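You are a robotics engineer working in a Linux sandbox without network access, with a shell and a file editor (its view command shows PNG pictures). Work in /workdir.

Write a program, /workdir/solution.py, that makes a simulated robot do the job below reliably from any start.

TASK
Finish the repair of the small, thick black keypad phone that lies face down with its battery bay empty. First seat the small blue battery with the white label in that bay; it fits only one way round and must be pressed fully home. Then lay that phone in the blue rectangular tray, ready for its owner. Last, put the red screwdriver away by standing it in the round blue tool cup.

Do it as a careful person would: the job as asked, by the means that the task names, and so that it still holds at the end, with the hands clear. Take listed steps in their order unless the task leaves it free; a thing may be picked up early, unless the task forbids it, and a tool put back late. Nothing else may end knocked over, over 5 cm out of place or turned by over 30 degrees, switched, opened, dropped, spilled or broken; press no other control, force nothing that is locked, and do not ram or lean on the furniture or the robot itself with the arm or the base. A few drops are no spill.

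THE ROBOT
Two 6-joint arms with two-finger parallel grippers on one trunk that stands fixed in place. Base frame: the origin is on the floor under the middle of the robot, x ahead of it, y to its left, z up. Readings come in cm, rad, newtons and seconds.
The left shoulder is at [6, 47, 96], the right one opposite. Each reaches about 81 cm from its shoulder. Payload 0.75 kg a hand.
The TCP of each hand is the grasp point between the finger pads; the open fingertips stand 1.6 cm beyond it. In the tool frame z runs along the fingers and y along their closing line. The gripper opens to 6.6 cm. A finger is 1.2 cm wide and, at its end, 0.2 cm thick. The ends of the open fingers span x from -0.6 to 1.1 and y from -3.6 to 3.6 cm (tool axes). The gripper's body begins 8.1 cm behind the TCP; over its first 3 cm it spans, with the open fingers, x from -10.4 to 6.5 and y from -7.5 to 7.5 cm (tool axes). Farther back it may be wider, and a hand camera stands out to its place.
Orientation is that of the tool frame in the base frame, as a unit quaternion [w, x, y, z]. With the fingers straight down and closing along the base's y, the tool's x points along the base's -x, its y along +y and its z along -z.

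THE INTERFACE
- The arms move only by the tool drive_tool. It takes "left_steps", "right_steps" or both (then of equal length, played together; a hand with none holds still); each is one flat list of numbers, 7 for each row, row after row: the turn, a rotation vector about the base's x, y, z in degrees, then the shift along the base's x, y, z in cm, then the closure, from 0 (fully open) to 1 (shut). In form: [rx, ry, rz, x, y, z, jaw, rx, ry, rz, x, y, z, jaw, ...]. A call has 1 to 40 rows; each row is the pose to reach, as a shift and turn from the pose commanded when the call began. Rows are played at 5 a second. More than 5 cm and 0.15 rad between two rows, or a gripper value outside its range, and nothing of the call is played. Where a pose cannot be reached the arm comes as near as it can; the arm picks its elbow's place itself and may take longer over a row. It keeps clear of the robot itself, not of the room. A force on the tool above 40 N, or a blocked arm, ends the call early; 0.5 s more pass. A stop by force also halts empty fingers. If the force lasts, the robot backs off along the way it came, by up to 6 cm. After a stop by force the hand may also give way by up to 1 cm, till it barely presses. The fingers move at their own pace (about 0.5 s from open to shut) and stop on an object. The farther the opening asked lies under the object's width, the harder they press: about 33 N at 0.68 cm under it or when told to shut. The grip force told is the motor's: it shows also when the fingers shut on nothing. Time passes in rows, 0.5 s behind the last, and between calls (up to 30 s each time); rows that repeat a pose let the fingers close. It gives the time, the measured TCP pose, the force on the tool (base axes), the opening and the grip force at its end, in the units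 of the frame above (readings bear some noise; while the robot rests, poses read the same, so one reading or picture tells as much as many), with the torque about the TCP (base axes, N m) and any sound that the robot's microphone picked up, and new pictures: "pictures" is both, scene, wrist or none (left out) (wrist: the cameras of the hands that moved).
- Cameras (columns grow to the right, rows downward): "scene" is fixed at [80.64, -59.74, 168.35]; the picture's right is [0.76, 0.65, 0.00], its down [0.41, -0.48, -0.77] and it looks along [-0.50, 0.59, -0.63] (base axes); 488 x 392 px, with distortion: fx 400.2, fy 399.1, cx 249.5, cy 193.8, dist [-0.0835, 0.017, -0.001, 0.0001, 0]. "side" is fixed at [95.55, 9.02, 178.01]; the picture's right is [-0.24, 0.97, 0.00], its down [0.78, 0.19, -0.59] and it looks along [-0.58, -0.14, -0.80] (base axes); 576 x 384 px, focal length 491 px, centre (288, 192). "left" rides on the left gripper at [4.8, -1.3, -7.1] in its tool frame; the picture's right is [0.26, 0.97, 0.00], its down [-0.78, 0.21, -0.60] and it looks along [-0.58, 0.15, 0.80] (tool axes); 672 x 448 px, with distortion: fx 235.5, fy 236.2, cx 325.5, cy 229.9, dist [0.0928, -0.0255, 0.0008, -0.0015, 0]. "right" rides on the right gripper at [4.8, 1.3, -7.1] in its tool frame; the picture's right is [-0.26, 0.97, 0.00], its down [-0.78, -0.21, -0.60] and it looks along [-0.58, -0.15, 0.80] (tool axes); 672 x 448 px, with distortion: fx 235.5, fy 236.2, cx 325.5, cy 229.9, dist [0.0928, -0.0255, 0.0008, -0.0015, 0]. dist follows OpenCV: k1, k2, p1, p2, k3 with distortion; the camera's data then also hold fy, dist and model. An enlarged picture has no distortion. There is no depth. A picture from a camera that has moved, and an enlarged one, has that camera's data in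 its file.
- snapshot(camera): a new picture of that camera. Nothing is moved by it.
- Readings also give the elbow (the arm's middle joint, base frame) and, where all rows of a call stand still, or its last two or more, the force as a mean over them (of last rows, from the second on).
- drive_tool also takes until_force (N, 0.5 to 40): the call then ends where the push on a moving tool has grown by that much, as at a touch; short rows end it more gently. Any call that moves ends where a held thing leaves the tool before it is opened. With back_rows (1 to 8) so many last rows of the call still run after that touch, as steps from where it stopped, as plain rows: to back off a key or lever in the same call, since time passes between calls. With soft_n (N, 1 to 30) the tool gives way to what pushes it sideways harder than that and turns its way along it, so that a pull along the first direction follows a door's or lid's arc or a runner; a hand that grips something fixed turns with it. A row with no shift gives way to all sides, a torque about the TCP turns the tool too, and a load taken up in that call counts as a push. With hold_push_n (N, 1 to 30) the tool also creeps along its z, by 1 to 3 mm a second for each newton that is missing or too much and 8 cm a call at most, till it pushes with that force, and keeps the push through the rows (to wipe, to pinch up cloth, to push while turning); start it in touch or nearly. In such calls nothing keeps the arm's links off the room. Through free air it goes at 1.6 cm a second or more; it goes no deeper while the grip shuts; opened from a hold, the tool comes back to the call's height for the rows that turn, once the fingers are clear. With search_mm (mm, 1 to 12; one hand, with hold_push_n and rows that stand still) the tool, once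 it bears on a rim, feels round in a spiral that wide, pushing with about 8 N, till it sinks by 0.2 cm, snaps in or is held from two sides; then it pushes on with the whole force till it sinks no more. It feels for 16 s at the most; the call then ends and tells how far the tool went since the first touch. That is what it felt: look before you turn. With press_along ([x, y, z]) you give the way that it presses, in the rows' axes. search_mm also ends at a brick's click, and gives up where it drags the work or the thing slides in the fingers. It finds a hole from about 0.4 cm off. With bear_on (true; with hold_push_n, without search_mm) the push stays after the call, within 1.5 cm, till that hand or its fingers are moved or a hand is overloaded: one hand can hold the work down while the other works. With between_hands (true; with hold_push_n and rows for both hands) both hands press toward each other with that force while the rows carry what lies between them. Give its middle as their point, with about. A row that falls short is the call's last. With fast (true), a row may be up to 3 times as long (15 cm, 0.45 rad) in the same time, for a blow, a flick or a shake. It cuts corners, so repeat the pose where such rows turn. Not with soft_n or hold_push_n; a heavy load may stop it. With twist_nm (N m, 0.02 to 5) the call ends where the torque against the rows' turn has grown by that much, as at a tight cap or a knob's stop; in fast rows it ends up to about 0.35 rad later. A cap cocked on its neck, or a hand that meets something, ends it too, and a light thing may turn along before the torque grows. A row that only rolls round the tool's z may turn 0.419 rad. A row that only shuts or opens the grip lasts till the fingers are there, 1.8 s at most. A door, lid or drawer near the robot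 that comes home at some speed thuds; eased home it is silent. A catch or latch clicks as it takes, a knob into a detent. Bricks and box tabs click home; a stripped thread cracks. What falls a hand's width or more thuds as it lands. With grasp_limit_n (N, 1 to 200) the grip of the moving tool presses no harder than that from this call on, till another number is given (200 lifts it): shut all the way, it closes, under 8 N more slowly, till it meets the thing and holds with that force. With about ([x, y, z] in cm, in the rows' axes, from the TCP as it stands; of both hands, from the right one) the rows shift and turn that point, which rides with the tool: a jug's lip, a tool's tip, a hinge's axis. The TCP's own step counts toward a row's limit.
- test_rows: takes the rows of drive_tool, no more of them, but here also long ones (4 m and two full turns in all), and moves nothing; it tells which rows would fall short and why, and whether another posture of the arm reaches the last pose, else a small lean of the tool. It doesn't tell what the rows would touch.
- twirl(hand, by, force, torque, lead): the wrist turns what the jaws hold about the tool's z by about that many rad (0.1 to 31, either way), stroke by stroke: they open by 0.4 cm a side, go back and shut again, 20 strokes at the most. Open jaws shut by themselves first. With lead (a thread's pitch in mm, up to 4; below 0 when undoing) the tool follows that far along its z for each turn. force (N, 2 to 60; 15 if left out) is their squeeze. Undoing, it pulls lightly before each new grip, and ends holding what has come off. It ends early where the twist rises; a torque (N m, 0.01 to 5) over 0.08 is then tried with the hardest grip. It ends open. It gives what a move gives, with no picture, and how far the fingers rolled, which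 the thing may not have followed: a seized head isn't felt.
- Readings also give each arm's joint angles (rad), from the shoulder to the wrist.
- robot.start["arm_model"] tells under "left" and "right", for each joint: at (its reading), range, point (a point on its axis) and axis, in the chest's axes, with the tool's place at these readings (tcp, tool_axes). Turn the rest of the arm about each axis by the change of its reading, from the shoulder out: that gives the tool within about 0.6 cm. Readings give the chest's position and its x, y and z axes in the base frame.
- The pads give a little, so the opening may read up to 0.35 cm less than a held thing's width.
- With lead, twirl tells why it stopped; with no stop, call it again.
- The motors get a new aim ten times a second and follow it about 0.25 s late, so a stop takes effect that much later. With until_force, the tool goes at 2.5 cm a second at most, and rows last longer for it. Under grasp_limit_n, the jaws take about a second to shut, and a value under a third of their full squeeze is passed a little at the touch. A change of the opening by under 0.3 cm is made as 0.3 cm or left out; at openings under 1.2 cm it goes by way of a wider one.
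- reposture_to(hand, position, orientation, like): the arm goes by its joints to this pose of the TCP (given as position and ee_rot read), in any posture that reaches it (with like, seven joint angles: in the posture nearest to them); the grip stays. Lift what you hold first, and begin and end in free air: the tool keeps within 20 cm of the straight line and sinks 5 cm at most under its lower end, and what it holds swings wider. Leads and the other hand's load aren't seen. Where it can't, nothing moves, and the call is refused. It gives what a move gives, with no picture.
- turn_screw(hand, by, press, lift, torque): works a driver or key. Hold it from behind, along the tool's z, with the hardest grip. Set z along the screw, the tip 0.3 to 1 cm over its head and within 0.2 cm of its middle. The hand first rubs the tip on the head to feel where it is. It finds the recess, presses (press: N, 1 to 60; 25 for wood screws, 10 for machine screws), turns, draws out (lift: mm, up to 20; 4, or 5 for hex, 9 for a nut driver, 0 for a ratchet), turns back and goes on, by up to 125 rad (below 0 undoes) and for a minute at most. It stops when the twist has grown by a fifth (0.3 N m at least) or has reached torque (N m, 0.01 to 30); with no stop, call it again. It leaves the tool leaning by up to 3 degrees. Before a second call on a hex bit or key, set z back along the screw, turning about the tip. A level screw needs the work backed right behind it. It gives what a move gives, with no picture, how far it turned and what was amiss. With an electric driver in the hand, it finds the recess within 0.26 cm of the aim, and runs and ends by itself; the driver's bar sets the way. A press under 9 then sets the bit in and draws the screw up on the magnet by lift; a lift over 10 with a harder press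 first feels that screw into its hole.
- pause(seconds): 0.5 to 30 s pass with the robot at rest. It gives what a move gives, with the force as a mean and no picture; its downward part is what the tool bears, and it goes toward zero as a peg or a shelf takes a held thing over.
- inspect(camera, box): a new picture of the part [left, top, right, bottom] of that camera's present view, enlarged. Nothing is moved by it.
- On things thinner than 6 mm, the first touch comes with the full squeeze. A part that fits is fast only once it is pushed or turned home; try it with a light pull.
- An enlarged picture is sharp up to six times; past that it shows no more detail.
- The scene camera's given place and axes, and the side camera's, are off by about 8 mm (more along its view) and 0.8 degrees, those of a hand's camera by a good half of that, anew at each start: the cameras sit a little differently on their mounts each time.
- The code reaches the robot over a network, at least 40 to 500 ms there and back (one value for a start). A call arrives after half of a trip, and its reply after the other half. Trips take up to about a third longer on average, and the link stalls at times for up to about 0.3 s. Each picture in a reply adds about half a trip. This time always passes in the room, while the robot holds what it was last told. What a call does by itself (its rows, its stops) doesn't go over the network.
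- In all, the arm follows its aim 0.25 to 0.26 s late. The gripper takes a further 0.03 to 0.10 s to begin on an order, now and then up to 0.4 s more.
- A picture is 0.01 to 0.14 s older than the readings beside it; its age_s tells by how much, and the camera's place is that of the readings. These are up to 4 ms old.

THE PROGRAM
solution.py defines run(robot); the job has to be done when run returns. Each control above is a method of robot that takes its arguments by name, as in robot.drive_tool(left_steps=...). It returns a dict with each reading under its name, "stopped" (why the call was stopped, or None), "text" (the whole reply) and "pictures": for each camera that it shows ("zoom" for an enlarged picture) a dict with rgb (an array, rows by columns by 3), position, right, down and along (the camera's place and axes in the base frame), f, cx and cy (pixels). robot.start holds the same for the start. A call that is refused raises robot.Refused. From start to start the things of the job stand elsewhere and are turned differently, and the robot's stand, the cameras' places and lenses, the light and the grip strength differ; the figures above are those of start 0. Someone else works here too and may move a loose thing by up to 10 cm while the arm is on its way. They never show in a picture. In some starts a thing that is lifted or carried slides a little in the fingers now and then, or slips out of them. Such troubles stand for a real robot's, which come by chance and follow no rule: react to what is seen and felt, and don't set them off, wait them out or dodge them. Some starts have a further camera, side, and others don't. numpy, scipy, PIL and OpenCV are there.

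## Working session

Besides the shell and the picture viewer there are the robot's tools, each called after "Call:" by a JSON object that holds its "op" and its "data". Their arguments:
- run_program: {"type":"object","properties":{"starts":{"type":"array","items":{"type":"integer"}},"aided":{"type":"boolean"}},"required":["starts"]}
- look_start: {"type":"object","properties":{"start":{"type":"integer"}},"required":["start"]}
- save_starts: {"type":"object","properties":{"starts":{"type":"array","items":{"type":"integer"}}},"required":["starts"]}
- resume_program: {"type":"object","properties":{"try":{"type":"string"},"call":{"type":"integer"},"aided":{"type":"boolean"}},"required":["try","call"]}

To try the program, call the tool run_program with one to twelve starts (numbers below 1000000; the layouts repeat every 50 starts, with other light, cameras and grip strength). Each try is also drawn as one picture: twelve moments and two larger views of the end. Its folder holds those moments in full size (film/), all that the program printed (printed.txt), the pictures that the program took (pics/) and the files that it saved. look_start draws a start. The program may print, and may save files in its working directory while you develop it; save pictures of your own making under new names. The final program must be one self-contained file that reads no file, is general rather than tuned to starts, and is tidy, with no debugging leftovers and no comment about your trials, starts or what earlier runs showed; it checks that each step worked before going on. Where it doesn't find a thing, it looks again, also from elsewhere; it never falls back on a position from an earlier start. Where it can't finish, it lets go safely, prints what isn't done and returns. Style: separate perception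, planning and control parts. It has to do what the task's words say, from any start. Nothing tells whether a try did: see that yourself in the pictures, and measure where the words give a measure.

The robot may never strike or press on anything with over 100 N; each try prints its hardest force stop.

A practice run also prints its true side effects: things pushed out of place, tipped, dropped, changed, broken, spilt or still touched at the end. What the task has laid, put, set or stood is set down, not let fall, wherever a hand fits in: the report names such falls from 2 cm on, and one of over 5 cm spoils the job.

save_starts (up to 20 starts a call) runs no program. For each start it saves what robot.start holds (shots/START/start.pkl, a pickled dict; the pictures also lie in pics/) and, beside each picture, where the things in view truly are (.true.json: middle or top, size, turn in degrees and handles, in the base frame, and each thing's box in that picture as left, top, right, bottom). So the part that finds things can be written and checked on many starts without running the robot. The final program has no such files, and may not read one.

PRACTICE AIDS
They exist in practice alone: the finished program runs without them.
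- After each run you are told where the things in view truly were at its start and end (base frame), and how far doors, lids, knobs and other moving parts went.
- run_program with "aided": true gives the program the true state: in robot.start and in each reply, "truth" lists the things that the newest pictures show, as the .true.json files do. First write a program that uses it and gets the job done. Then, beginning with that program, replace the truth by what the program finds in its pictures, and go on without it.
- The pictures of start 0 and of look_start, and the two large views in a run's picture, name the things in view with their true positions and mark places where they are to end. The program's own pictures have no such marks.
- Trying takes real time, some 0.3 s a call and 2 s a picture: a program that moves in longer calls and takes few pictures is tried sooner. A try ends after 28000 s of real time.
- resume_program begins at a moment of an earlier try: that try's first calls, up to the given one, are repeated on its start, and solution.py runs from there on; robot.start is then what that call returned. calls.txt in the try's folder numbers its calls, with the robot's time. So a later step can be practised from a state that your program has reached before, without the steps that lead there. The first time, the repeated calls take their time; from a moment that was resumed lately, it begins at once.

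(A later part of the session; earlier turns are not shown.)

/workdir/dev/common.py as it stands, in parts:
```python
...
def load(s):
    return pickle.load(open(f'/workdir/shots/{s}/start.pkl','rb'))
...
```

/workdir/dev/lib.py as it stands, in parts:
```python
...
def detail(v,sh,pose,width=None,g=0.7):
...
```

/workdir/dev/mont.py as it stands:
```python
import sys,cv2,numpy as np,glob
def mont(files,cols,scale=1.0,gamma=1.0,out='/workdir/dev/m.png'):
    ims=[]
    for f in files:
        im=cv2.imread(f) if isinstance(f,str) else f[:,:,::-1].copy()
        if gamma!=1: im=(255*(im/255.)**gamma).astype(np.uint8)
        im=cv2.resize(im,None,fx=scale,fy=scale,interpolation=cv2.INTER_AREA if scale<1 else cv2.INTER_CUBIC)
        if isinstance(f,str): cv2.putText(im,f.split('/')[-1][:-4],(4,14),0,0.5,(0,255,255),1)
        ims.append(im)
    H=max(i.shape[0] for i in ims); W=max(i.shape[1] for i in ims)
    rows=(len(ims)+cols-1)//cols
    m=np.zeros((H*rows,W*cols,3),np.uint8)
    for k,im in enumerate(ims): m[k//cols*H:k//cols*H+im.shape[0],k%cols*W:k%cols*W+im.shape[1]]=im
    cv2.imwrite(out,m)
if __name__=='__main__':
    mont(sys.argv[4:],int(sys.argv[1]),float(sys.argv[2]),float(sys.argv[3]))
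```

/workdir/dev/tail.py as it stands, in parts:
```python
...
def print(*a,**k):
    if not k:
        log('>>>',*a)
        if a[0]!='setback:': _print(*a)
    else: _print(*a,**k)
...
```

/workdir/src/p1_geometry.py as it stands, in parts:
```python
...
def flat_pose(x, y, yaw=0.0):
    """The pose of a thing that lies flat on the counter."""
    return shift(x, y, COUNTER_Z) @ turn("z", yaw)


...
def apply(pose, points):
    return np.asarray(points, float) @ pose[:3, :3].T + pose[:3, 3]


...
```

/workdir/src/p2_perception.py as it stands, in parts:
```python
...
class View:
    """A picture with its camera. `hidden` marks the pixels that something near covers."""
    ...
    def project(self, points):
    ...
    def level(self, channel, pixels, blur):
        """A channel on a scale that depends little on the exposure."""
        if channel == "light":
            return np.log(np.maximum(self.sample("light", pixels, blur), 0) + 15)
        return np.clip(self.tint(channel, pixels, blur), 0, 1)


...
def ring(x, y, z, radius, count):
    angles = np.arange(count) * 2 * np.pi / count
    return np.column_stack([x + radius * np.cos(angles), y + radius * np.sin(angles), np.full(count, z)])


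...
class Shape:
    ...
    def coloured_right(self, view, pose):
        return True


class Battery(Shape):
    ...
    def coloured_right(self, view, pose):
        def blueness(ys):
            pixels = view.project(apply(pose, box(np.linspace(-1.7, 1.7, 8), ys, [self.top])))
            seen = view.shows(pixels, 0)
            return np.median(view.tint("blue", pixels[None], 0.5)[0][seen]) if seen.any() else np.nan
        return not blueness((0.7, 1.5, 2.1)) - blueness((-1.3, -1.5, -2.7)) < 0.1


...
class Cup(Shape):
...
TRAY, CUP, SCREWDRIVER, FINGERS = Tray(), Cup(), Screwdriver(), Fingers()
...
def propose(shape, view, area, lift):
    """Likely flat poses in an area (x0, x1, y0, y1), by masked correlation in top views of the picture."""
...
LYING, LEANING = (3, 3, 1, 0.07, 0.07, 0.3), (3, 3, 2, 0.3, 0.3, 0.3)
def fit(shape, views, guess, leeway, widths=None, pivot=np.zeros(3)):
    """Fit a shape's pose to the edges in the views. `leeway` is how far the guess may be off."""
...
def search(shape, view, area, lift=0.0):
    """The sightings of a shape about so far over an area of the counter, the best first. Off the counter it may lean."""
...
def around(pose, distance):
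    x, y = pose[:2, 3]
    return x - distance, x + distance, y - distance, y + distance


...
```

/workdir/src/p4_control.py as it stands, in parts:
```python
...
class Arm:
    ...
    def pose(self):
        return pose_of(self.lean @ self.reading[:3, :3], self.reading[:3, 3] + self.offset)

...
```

View /workdir/dev/m1.png

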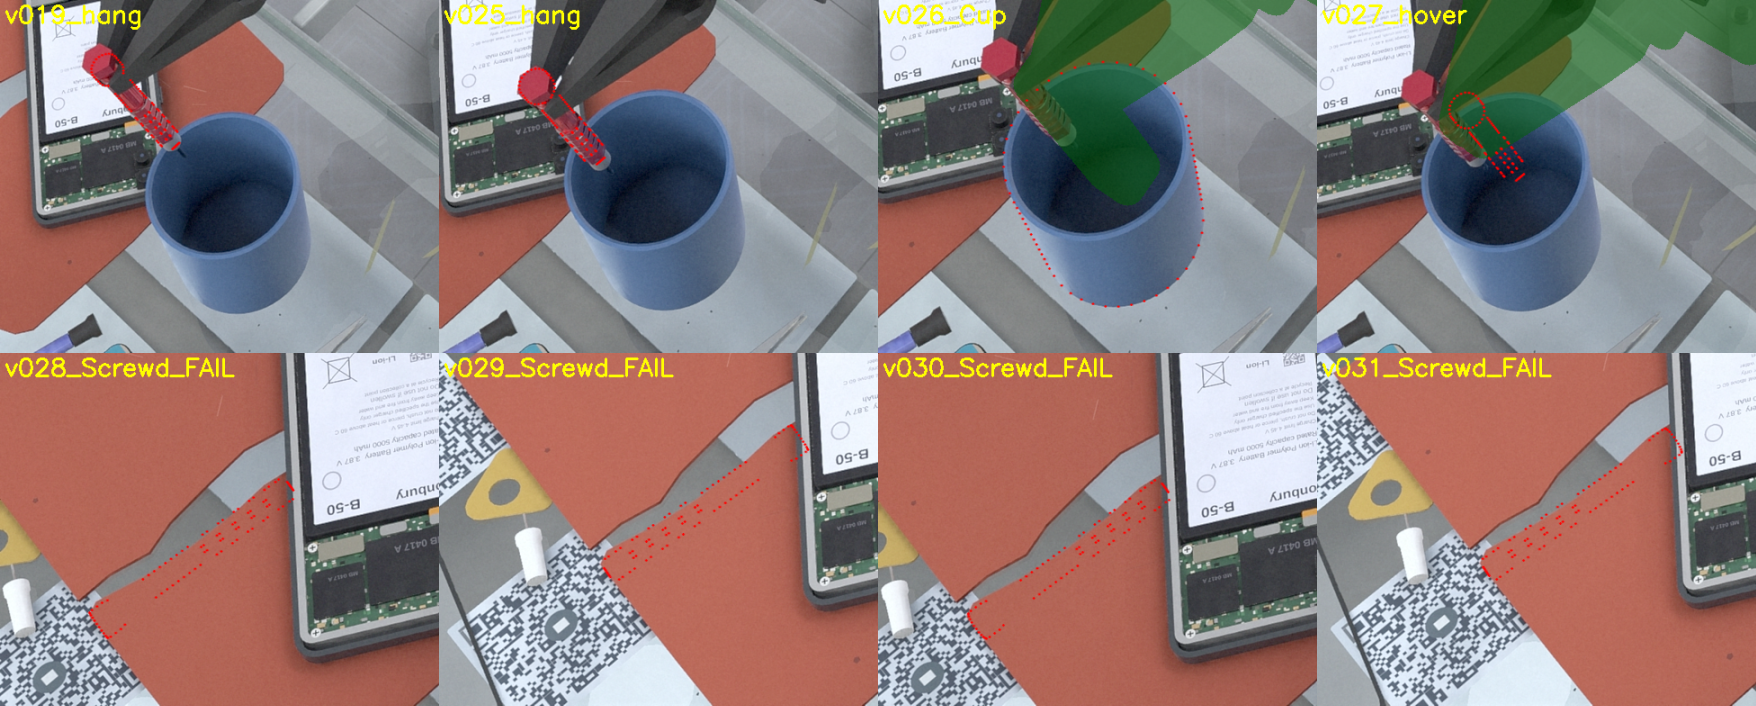

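View /workdir/dev/m2.png

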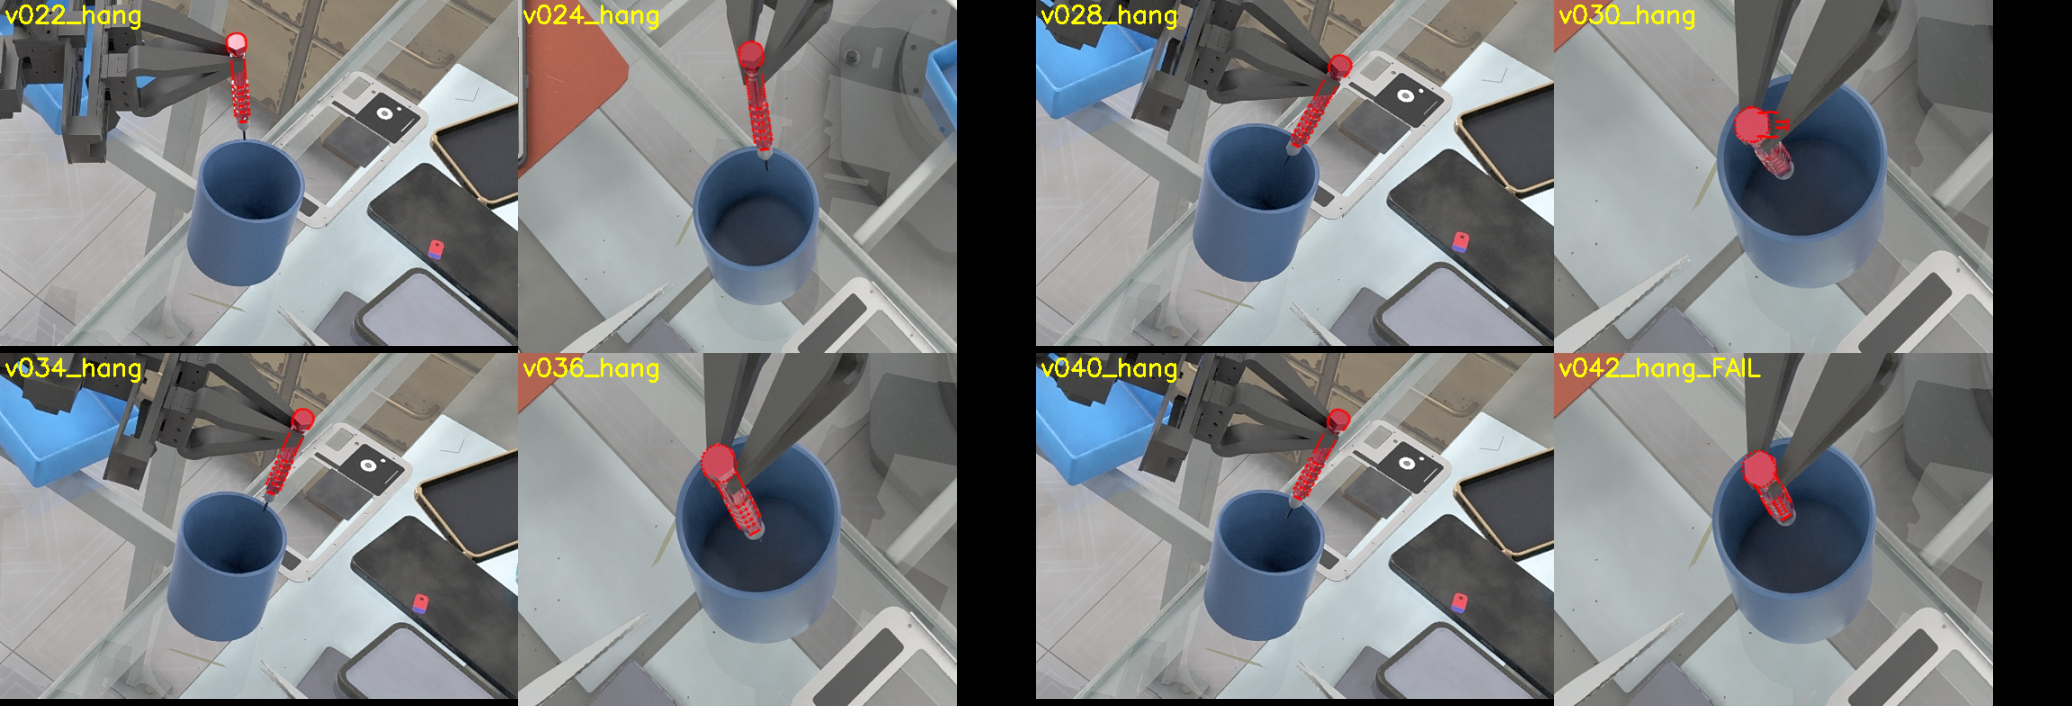

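```bash
cd /workdir/dev && cat > t_cupmiss.py <<'EOF'
from lib import *
from PIL import Image
run='/workdir/runs/040_start338/pics/'
def pic(n):
    d=json.load(open(run+n+'.json')); d['rgb']=np.array(Image.open(run+n+'.png').convert('RGB')); return d
print(json.load(open(run+'082_zoom.json')))
ims=[]
for n in ('082_zoom','068_zoom'):
    v=View(pic(n)); area=around(flat_pose(61.9,14.3),13)
    Cup.least_match=0.1
    print(n,[(p[:2,3],round(m,2)) for p,m in propose(CUP,v,area,0)])
    S=search(CUP,v,area); print([(s.pose[:3,3],round(s.support,2),round(s.seen,2),round(s.match,2)) for s in S])
    s=fit(CUP,[v],flat_pose(61,12.5),LYING); print(s.pose[:3,3],s.support,CUP.coloured_right(v,s.pose))
    px=v.project(apply(s.pose,np.vstack([ring(0, 0, z, 2.6, 8) for z in (1, 4, 7.5)]))); print(v.level('blue',px[None],0.5))
    ims.append(detail(v,CUP,s.pose))
mont(ims,2,1.3)
EOF
python t_cupmiss.py
```

```text
{'position': [76.1, 41.0, 166.99], 'right': [-0.6284, 0.7779, 0.0], 'down': [0.5936, 0.4796, -0.6463], 'along': [-0.5027, -0.4062, -0.7631], 'f': 1854.2, 'cx': 604.8, 'cy': -418.3, 'age_s': 0.024}
082_zoom [(array([62.5, 12.1]), 0.57)]
[(array([62.82, 12.9 , 91.85]), 0.9, np.float64(1.0), 0.57)]
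[62.84 12.93 91.99] 0.8970588235294118 True
[[0.69 0.68 0.47 0.44 0.87 0.64 0.55 0.76 0.7  0.71 0.49 0.84 0.92 0.89 0.9  0.61 0.7  0.57 0.71 0.94 0.88 0.9  0.17 0.91]]
068_zoom []
[]
[61.  12.5 90. ] 0.0 False
[[0. 0. 0. 0. 0. 0. 0. 0. 0. 0. 0. 0. 0. 0. 0. 0. 0. 0. 0. 0. 0. 0. 0. 0.]]
```

View /workdir/dev/m.png

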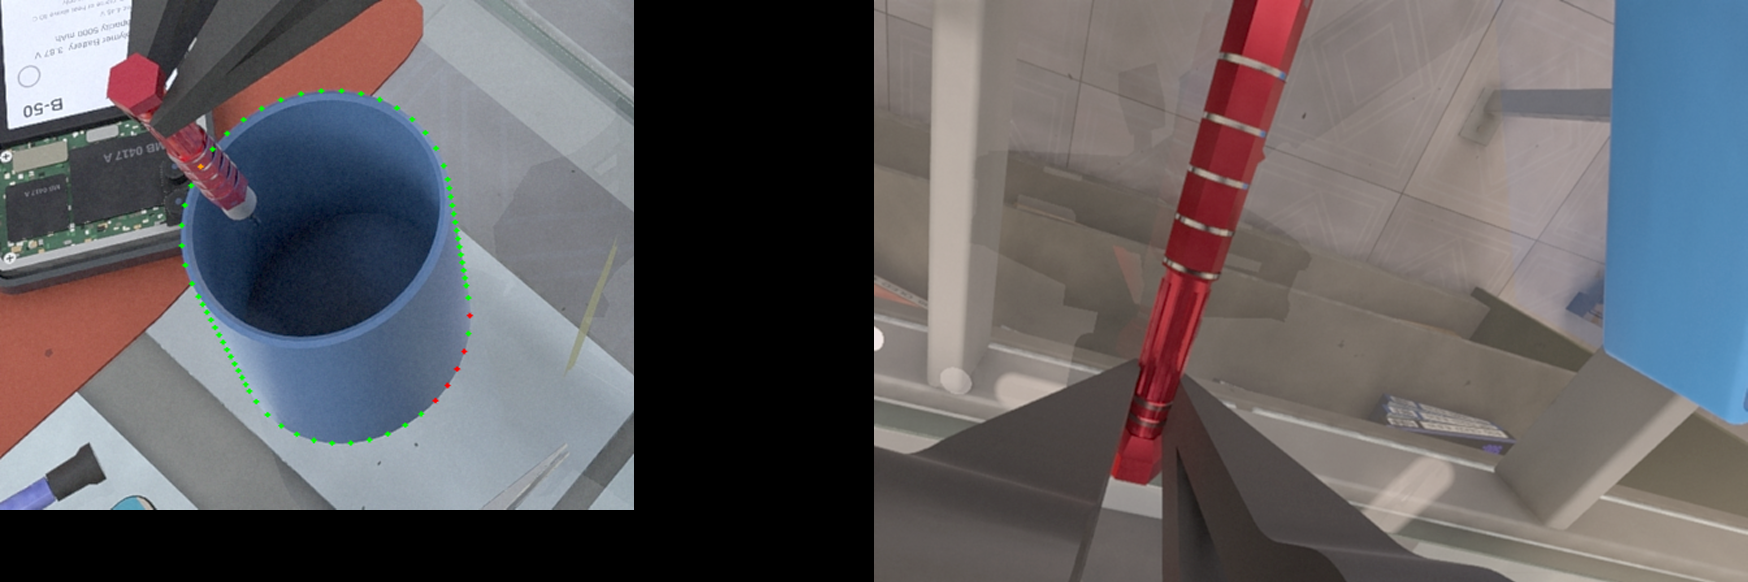

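```bash
cd /workdir; cp -r src dev/bak/src_040; ls; ls dev; wc -l src/*; cat dev/build.sh; cat dev/t_cupmiss.py
```

```text
__pycache__
dev
pics
runs
shots
solution.py
src
start0
a.txt
a0.txt
b.txt
b0.txt
bak
base0.py
bat_cal.pkl
build.sh
cal_bat.py
cal_cup.py
cal_fing.py
cal_ph.py
cal_phone.py
cal_phone2.py
calib.py
coarse.pkl
common.py
cuponly.py
e.py
e1.py
e2.py
edge.py
edit.py
exp1.py
exp_cup.py
halfside.py
kin.py
layouts.py
lg.sh
lib.py
m.png
m1.png
m2.png
m3.png
mont.py
motion0.py
n.txt
noside.py
o.txt
phone_cal.pkl
phone_cal2.pkl
plot.py
pm.py
rep.py
sv.py
t1.py
t2.py
t3.py
t4.py
t5.py
t6.py
t_cam.py
t_coarse.py
t_col.py
t_cup.py
t_cupmiss.py
t_dip.py
t_edge.py
t_end.py
t_h3.py
t_hang.py
t_held.py
t_held2.py
t_hover.py
t_hview.py
t_lean.py
t_mask.py
t_one.py
t_plan.py
t_ray.py
t_sag.py
t_sd.py
t_sd2.py
t_stall.py
t_tr.py
t_views.py
t_vp.py
tail.py
tail0.py
vis.py
   101 src/p1_geometry.py
   663 src/p2_perception.py
   507 src/p3_planning.py
   402 src/p4_control.py
   476 src/p5_job.py
  2149 total
#!/bin/sh
# usage: build.sh [extra dev files]
cd /workdir; cat src/p*.py "$@" > solution.py; python -m py_compile solution.py
from lib import *
from PIL import Image
run='/workdir/runs/040_start338/pics/'
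def pic(n):
    d=json.load(open(run+n+'.json')); d['rgb']=np.array(Image.open(run+n+'.png').convert('RGB')); return d
print(json.load(open(run+'082_zoom.json')))
ims=[]
for n in ('082_zoom','068_zoom'):
    v=View(pic(n)); area=around(flat_pose(61.9,14.3),13)
    Cup.least_match=0.1
    print(n,[(p[:2,3],round(m,2)) for p,m in propose(CUP,v,area,0)])
    S=search(CUP,v,area); print([(s.pose[:3,3],round(s.support,2),round(s.seen,2),round(s.match,2)) for s in S])
    s=fit(CUP,[v],flat_pose(61,12.5),LYING); print(s.pose[:3,3],s.support,CUP.coloured_right(v,s.pose))
    px=v.project(apply(s.pose,np.vstack([ring(0, 0, z, 2.6, 8) for z in (1, 4, 7.5)]))); print(v.level('blue',px[None],0.5))
    ims.append(detail(v,CUP,s.pose))
mont(ims,2,1.3)
```

```bash
cd /workdir; cat src/p5_job.py
```

```text
# ---------------------------------------------------------------- control: handling things

class Worker:
    """Finds, picks up and sets down things with the two arms."""

    def __init__(self, robot):
        self.arms = [Arm(robot, side) for side in ("left", "right")]
        self.lookout = Lookout(robot, self.arms)
        self.things = self.lookout.things
        self.ground = self.errors_at_grip = None
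        self.astray = {}

    def holder(self, shape):
        return next((arm for arm in self.arms if arm.hand.load is shape), None)

    def park(self, arm):
        """Take an empty hand up and aside, out of the cameras' and the other arm's way."""
        target = shift(25, 0.87 * arm.kinematics.shoulder[1], COUNTER_Z + 23) @ turn("y", np.pi)
        if not arm.hand.load and gap(arm.pose, target)[0] > 4:
            arm.travel(target, self.things)

    def engage(self, arm):
        """Make an empty hand ready for work."""
        for other in self.arms:
            if other is not arm:
                self.park(other)
        arm.set_opening(FULL_OPENING)

    def survey(self, shapes):
        """Calibrate the hands' cameras, find the things, and note the free ground that they mark out."""
        for arm in self.arms:
            self.park(arm)
            for sideways in (0, 6, -6):
                arm.settle(shift(y=sideways) @ arm.pose, 2.0)
                if arm.calibrate():
                    break
        self.find([shape for shape in shapes if shape not in self.things])
        self.ground = Ground(self.things)

    def clear_hands(self):
        for arm in self.arms:
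            if arm.hand.load:
                self.put_down(arm)
            self.park(arm)

    def start_afresh(self, shapes):
        """Empty and park the hands, and give up what is believed about the places of these things."""
        self.clear_hands()
        self.astray.update({shape: None for shape in shapes if not self.lookout.is_masked(shape)})

    def find(self, shapes):
        """Find things anywhere: with the fixed cameras, again with the hands aside, then with the hands' cameras."""
        missing = self.lookout.find(shapes)
        if missing:
            self.clear_hands()
            missing = self.lookout.find(missing)
        for arm, (x, y) in itertools.product(self.arms, ((32, 0.6), (32, 0.2), (42, 0.3), (44, 0.65))):
            if missing:
                self.engage(arm)
                arm.travel(shift(x, y * arm.kinematics.shoulder[1], COUNTER_Z + 20) @ turn("y", np.pi - 0.2), self.things)
                missing = [shape for shape in missing if not self.lookout.look_around(arm, shape, self.lookout.area)]
        if missing:
            raise Lost("cannot find the " + " and the ".join(shape.name for shape in missing))

    def find_astray(self):
        """Find what has gone astray, first with the hand that lost it. What isn't flat and by itself gets a close look."""
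        astray = dict(self.astray)
        self.find([shape for shape, arm in astray.items()
                   if not (arm and self.lookout.look_around(arm, shape, around(self.things[shape], 13)))])
        self.astray.clear()
        for shape in astray:
            if shape.may_lean and (not lies_flat(shape, self.things[shape]) or neighbours_of(shape, self.things)):
                self.visit(shape)

    def visit(self, shape):
        """Look at a thing from above with whichever hand gets there best; gives that arm."""
        pose = self.things[shape]
        top = shift(*pose[:2, 3], apply(pose, shape.corners)[:, 2].max() + 1.0) @ turn("z", yaw_of(pose))
        arm, tool = self.reach(top, np.radians(np.arange(0, 360, 30)), without(self.things, shape))
        self.examine(arm, shape, inverse(pose) @ tool, 1.0, 1.5)
        return arm

    def reach(self, pose, yaws, things):
        """An arm, made ready, and its tool pose for bringing the fingertips to a pose."""
        plan = plan_touch(self.arms, pose, yaws, things)
        if plan is None:
            raise Setback("no hand gets there")
        self.engage(plan[0])
        return plan

    def examine(self, arm, shape, work, doubt, lowest):
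        """Look at a thing from near a tool pose given in its frame; if need be from farther off."""
        for farther in (0, 1, 2):
            shown = {self.lookout.look_of(thing): self.things[thing] for thing in self.stack(shape)}
            pose = viewpoint(arm, shown, self.things[shape] @ work, self.things, self.ground, doubt + farther, lowest + 2 * farther)
            if pose is not None:
                arm.travel(pose, self.things)
                if self.sight(arm, shape, min(2 * doubt + farther, 2.0)):
                    return
        self.start_afresh(self.stack(shape))
        raise Setback(f"the {shape.name} cannot be seen from near")

    def stack(self, shape):
        return [*supports_of(shape, self.things[shape], self.things), shape]

    def sight(self, arm, shape, doubt):
        """Sight what a thing lies on, the thing and its neighbours; tells whether the first two were seen."""
        stack = self.stack(shape)
        for thing in stack:
            before = self.things[thing]
            if not self.lookout.look(arm, thing, doubt) and (thing is shape or not self.lookout.is_masked(thing)):
                self.watch(thing)
                if not self.lookout.look_around(arm, thing, around(before, 13)):
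                    return False
            if has_moved(thing, self.things[thing], before):
                raise Setback(f"the {thing.name} has moved")
        for thing in neighbours_of(shape, self.things):
            if thing not in stack and doubt > 0.5:
                self.lookout.glance(arm, thing, doubt)
        return True

    def follow(self, arm, shape):
        """Sight a thing anew during close work."""
        if not self.sight(arm, shape, 0.3):
            raise Setback(f"the {shape.name} is lost from sight")

    def check_grip(self, arm, shallowest=np.inf):
        """Measure how the load lies in the hand. One that isn't recognised there, or is held too high up, is put down."""
        load = arm.hand.load
        seen = self.lookout.measure_grip(arm)
        if not seen:
            arm.rise(1.0)
            seen = self.lookout.measure_grip(arm)
        if not seen or apply(inverse(arm.hand.grip), FINGERTIP)[2] > shallowest:
            self.put_down(arm)
            self.astray[load] = arm
            raise Setback(f"the {load.name} has shifted in the fingers")

    def watch(self, *shapes):
        for shape in shapes:
            if self.lookout.was_moved(shape):
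                raise Setback(f"the {shape.name} has moved")

    def plan(self, shape, destination, arms=None, former=None):
        plan = plan_transfer(arms or self.arms, shape, destination, self.things, former)
        if plan is None:
            raise Setback(f"no grip brings the {shape.name} there")
        return plan

    def pick_up(self, shape, destination):
        """Grip a thing in a way that also reaches the destination, and lift it."""
        handling, plan = HANDLING[shape], self.plan(shape, destination)
        arm, over = plan.arm, np.ptp(shape.corners[:, 2]) + 0.4
        self.engage(arm)
        self.examine(arm, shape, plan.hold, 2.0, over + 2.5)
        self.watch(CUP, TRAY)
        hold = self.plan(shape, destination, [arm], plan).hold
        arm.set_opening(max(handling.opening, 4.5))
        self.examine(arm, shape, hold, 0.4, over)
        arm.set_opening(handling.opening)
        arm.settle(self.things[shape] @ shift(z=over) @ hold, 0.25)
        arm.settle(self.things[shape] @ hold)
        if shape is not SCREWDRIVER:
            self.follow(arm, shape)
            arm.settle(self.things[shape] @ hold, 0.13)
        arm.set_opening(0.0)
        self.lookout.touch(shape)
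        if abs(arm.hand.opening - handling.width + 0.1) > 0.45:
            self.astray[shape] = arm
            raise Setback(f"the grip missed the {shape.name}")
        self.errors_at_grip = arm.lean, arm.offset
        arm.hand.load, arm.hand.grip = shape, inverse(arm.pose) @ self.lookout.take(shape)
        arm.rise(2.0)
        self.check_grip(arm, handling.shallowest)

    def let_go(self, arm, spare):
        """Open the fingers by so much, and note where the load is."""
        load, pose = arm.hand.load, arm.pose @ arm.hand.grip
        arm.hand.load = None
        arm.set_opening(HANDLING[load].width + spare)
        self.lookout.put(load, pose)

    def put_on_counter(self, arm, spot):
        shape = arm.hand.load
        arm.lean, arm.offset = self.errors_at_grip
        arm.travel(shift(z=2.5) @ spot @ inverse(arm.hand.grip), self.things)
        self.lookout.measure_grip(arm)
        arm.settle(shift(z=0.8) @ spot @ inverse(arm.hand.grip), 0.4)
        arm.touch_down(shift(z=0.2) @ spot @ inverse(arm.hand.grip), 0.25)
        self.let_go(arm, 1.4)
        self.lookout.put(shape, laid_flat(shape, self.things[shape]))
        arm.rise(3.0)

    def put_down(self, arm):
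        """Lay a hand's load on the nearest free spot."""
        spot = nearest_spot(arm, self.things, self.ground)
        if spot is None:
            raise Setback(f"no free spot for the {arm.hand.load.name}")
        self.put_on_counter(arm, spot)

    def drag(self, shape):
        """Draw a thing away from its neighbours with the shut fingers' tips on its top."""
        spot = dragging_spot(shape, self.things[shape])
        arm, tool = self.reach(spot, np.radians(np.arange(0, 360, 30)), without(self.things, shape))
        self.examine(arm, shape, inverse(self.things[shape]) @ tool, 0.8, 2.5)
        tool = shift(*(dragging_spot(shape, self.things[shape]) - spot)[:3, 3]) @ tool
        way = plan_drag(arm, tool, shape, self.things, self.ground)
        arm.set_opening(0.0)
        arm.settle(shift(z=2.5) @ tool, 0.4)
        arm.settle(shift(z=0.5) @ tool, 0.25)
        arm.press(3, way)
        self.lookout.put(shape, laid_flat(shape, shift(*way) @ self.lookout.take(shape)))
        self.astray[shape] = arm
        arm.rise(5.0)
        arm.set_opening(FULL_OPENING)
        self.find_astray()

    def free(self, shape):
        for _ in range(2):
            if not self.holder(shape) and is_stuck(shape, self.things):
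                self.drag(shape)

    def move_within_reach(self, shape):
        """Bring a thing to a better spot first, if what is to be done with it is hard or impossible where it lies."""
        direct = onward_cost(self.arms, shape, self.things)
        if direct > 4.5:
            spot, cost = plan_detour(self.arms, shape, self.things, self.ground)
            if cost + 1.0 < direct:
                self.pick_up(shape, on_counter(spot))
                self.put_on_counter(self.holder(shape), spot)
            elif np.isinf(direct) and shape is not PHONE:
                self.drag(shape)

    def drop_useless_grip(self, shape):
        arm = self.holder(shape)
        if arm and plan_transfer([arm], shape, DESTINATIONS[shape], self.things) is None:
            self.put_down(arm)

    def take(self, shape):
        """The arm that holds a thing so that it reaches its destination; the thing is picked up or gripped anew if need be."""
        self.drop_useless_grip(shape)
        if not self.holder(shape):
            self.free(shape)
            self.move_within_reach(shape)
            self.pick_up(shape, DESTINATIONS[shape])
        return self.holder(shape)

    def recover(self):
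        """After a setback: note what has slipped out of a hand, and take the hands off the things."""
        for arm in self.arms:
            load = arm.hand.load
            if load and arm.hand.opening < 0.5 * HANDLING[load].width:
                self.lookout.put(load, laid_flat(load, arm.pose @ arm.hand.grip))
                arm.hand.load, self.astray[load] = None, arm
            if not arm.hand.load and arm.jaw == 1.0 and arm.hand.opening > 0.5:
                arm.set_opening(min(arm.hand.opening + 1.0, FULL_OPENING))
            for _ in range(4):
                if height_of(arm.pose, arm.hand) < 2.0 or clearance(arm.pose, Hand(FULL_OPENING), self.things) < 0.3:
                    arm.rise(2.5)
            if arm in self.astray.values():
                arm.set_opening(FULL_OPENING)


# ---------------------------------------------------------------- the job

class Repair:
    """The three steps. Each starts from whatever state it finds and returns only once its result has been seen."""

    def __init__(self, robot):
        self.worker = Worker(robot)
        self.lookout, self.things = self.worker.lookout, self.worker.things

    def survey(self):
        self.worker.survey((BATTERY, PHONE, TRAY, CUP, SCREWDRIVER))

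    def seat_battery(self):
        worker = self.worker
        if worker.holder(PHONE):
            worker.put_down(worker.holder(PHONE))
        worker.find_astray()
        worker.drop_useless_grip(BATTERY)
        if worker.holder(BATTERY):
            self.lay_in_bay(worker.holder(BATTERY))
        elif not over_bay(against_seat(self.things)):
            worker.free(BATTERY)
            if BATTERY not in riders_of(PHONE, self.things):
                worker.move_within_reach(PHONE)
            self.lay_in_bay(worker.take(BATTERY))
        elif not in_bay(against_seat(self.things)):
            if is_stuck(BATTERY, self.things):
                self.slide_into_bay()
            else:
                self.lay_in_bay(worker.take(BATTERY))
        self.press_home()
        self.lookout.take(BATTERY)
        self.lookout.put(LOADED_PHONE, self.lookout.take(PHONE))

    def lay_in_bay(self, arm):
        worker = self.worker

        def above(rise):
            """The tool's pose with the battery over its seat and the fingertips so far over the rim."""
            tool = self.things[PHONE] @ PHONE.seat @ inverse(arm.hand.grip)
            return shift(z=PHONE.rim + rise - height_of(tool, Hand(arm.hand.opening))) @ tool

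        worker.examine(arm, PHONE, PHONE.seat @ inverse(arm.hand.grip), 1.0, 2.2)
        worker.plan(BATTERY, IN_BAY)
        worker.check_grip(arm)
        worker.examine(arm, PHONE, PHONE.seat @ inverse(arm.hand.grip), 0.3, 1.5)
        arm.settle(above(0.7), 0.2)
        for rise in (0.5, 0.12, 0.12, 0.12):
            arm.settle(above(rise))
            worker.check_grip(arm)
            worker.follow(arm, PHONE)
            distance, angle = gap(arm.pose, above(0.12))
            if distance + 3 * angle < 0.13:
                break
        if apart(arm.pose, above(0.12)) > 0.2:
            raise Setback("the battery cannot be brought over the bay")
        worker.let_go(arm, 1.2)
        self.lookout.put(BATTERY, self.things[PHONE] @ PHONE.seat)
        arm.rise(2.0)

    def slide_into_bay(self):
        """Cage a battery that hangs on the bay's side between the fingertips, and slide it to the middle."""
        worker = self.worker
        x, y = against_seat(self.things)[:2, 3]
        middle = self.things[PHONE] @ PHONE.seat @ shift(0, y, PHONE.rim + 0.12 - PHONE.seat[2, 3])
        arm, tool = worker.reach(middle, (np.pi / 2, -np.pi / 2), without(self.things, PHONE, BATTERY))
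        hold = inverse(self.things[PHONE]) @ tool
        worker.examine(arm, BATTERY, inverse(self.things[BATTERY]) @ tool, 0.5, 1.5)
        for rise in (1.2, 0):
            arm.settle(self.things[PHONE] @ shift(x, 0, rise) @ hold, 0.15)
        arm.set_opening(HANDLING[BATTERY].width + 0.2)
        arm.settle(self.things[PHONE] @ hold)
        arm.set_opening(HANDLING[BATTERY].opening)
        self.lookout.put(BATTERY, self.things[PHONE] @ PHONE.seat @ shift(y=y))
        arm.rise(2.0)

    def press_home(self):
        """Press the battery's middle with the fingertips, harder each time, until it is seen to be home."""
        worker = self.worker
        top = self.things[PHONE] @ PHONE.seat @ shift(z=BATTERY.top + 0.1)
        arm, tool = worker.reach(top, np.radians(np.arange(0, 360, 30)), without(self.things, PHONE, BATTERY))
        hold = inverse(self.things[PHONE]) @ tool

        def measure():
            arm.set_opening(FULL_OPENING)
            worker.examine(arm, BATTERY, inverse(self.things[BATTERY]) @ self.things[PHONE] @ hold, 0.6, 2.0)
            if not in_bay(against_seat(self.things)):
                raise Setback("the battery lies askew")
            return against_seat(self.things)

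        before = measure()
        self.lookout.touch(PHONE)
        for force in (8, 16, 24, 30):
            arm.set_opening(1.0)
            arm.settle(shift(z=0.4) @ self.things[PHONE] @ hold, 0.2)
            arm.press(force)
            arm.rise(2.0)
            if is_home(measure(), before, any(arm.snap_heard for arm in worker.arms)):
                return
        raise Setback("the battery does not go home")

    def lay_phone(self):
        worker = self.worker
        worker.find_astray()
        if worker.holder(LOADED_PHONE) or not in_tray(self.things):
            self.lower_into_tray(worker.take(LOADED_PHONE))
        worker.visit(LOADED_PHONE)
        if not in_tray(self.things):
            raise Setback("the phone does not lie in the tray")

    def lower_into_tray(self, arm):
        worker = self.worker
        for doubt, lowest in ((0.8, IN_TRAY.rise + 0.3), (0.3, IN_TRAY.rise)):
            goal = worker.plan(LOADED_PHONE, IN_TRAY).goal
            worker.examine(arm, TRAY, goal @ inverse(arm.hand.grip), doubt, lowest)
            worker.check_grip(arm)
        tool = self.things[TRAY] @ goal @ inverse(arm.hand.grip)
        arm.settle(shift(z=IN_TRAY.rise - 0.3) @ tool, 0.2)
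        arm.settle(shift(z=2.0) @ tool, 0.3)
        arm.touch_down(shift(z=0.1) @ tool, 0.2)
        worker.let_go(arm, 0.5)
        arm.rise(IN_TRAY.rise + 0.5)

    def stand_screwdriver(self):
        worker = self.worker
        beside_cup = SCREWDRIVER in worker.astray and apart(self.things[SCREWDRIVER], self.things[CUP]) < 9
        if not (beside_cup and self.seen_in_cup()):
            worker.find_astray()
            self.lower_into_cup(worker.take(SCREWDRIVER))
            if not self.seen_in_cup():
                raise Setback("the screwdriver is not in the cup")

    def aim_at_cup(self, arm):
        """Bring the held screwdriver over the cup; gives the tool's pose with it standing inside.

        Unless two fixed cameras show both, the hand's camera also looks at the cup from beside it.
        """
        worker = self.worker

        def inside():
            return self.things[CUP] @ goal @ inverse(arm.hand.grip)

        for attempt in range(5):
            goal = worker.plan(SCREWDRIVER, IN_CUP).goal
            arm.travel(shift(z=IN_CUP.rise) @ inside(), self.things)
            worker.watch(CUP)
            worker.check_grip(arm)
            if self.lookout.measure_over_cup(arm) < 2 and attempt == 0:
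                for doubt in (2.5, 1.8):
                    worker.examine(arm, CUP, dipped(goal @ inverse(arm.hand.grip)), doubt, 2.0)
            elif apart(arm.pose, inside()) < 1.2 and gap(arm.pose, inside())[1] < 0.12:
                return inside()
        raise Setback("the screwdriver cannot be brought over the cup")

    def lower_into_cup(self, arm):
        worker, tool = self.worker, self.aim_at_cup(arm)
        arm.settle(shift(z=IN_CUP.rise) @ tool, 0.5)
        for rise in (6.0, 2.5):
            arm.slide(shift(z=rise) @ tool, 2.5)
            if (arm.pose - tool)[2, 3] > rise + 1.2:
                arm.rise(IN_CUP.rise - rise)
                raise Setback("the screwdriver meets the cup's rim")
        arm.touch_down(tool, 0.35)
        worker.let_go(arm, 1.8)
        worker.astray[SCREWDRIVER] = arm
        arm.rise(1.5)
        arm.slide(shift(z=1.0) @ arm.pose @ shift(z=-8))

    def seen_in_cup(self):
        self.worker.clear_hands()
        camera, cup = self.lookout.watch(CUP)
        return bool(camera) and red_in_cup(camera.view(apply(cup, CUP.corners), 1.0), cup) > 0.6


def persist(robot, worker, step, shapes, attempts):
    """Run a step, and again after each setback; gives the last setback if it never succeeds.

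    When a setback repeats itself, the step's things are looked for afresh.
    """
    setbacks = []
    while len(setbacks) < attempts:
        try:
            if setbacks:
                worker.recover()
            if len(setbacks) > 1 and str(setbacks[-1]) == str(setbacks[-2]):
                worker.start_afresh(shapes)
            step()
            return None
        except (Setback, robot.Refused) as setback:
            print("setback:", setback)
            setbacks.append(setback)
            if sum(isinstance(earlier, Lost) for earlier in setbacks) > 2:
                break
    return setbacks[-1]


def run(robot):
    repair = Repair(robot)
    steps = [("finding the things", repair.survey, ()),
             ("seating the battery", repair.seat_battery, (PHONE, BATTERY)),
             ("laying the phone in the tray", repair.lay_phone, (TRAY, LOADED_PHONE)),
             ("standing the screwdriver in the cup", repair.stand_screwdriver, (CUP, SCREWDRIVER))]
    for index, (name, step, shapes) in enumerate(steps):
        trouble = persist(robot, repair.worker, step, shapes, 14)
        if trouble:
            print("Not done:", ", ".join(name for name, _, _ in steps[index:]) + ";", trouble)
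            break
    else:
        print("Done: the battery is home, the phone lies in the tray and the screwdriver stands in the cup.")
    if persist(robot, repair.worker, repair.worker.clear_hands, (), 3):
        print("Not done: taking the hands clear.")
```

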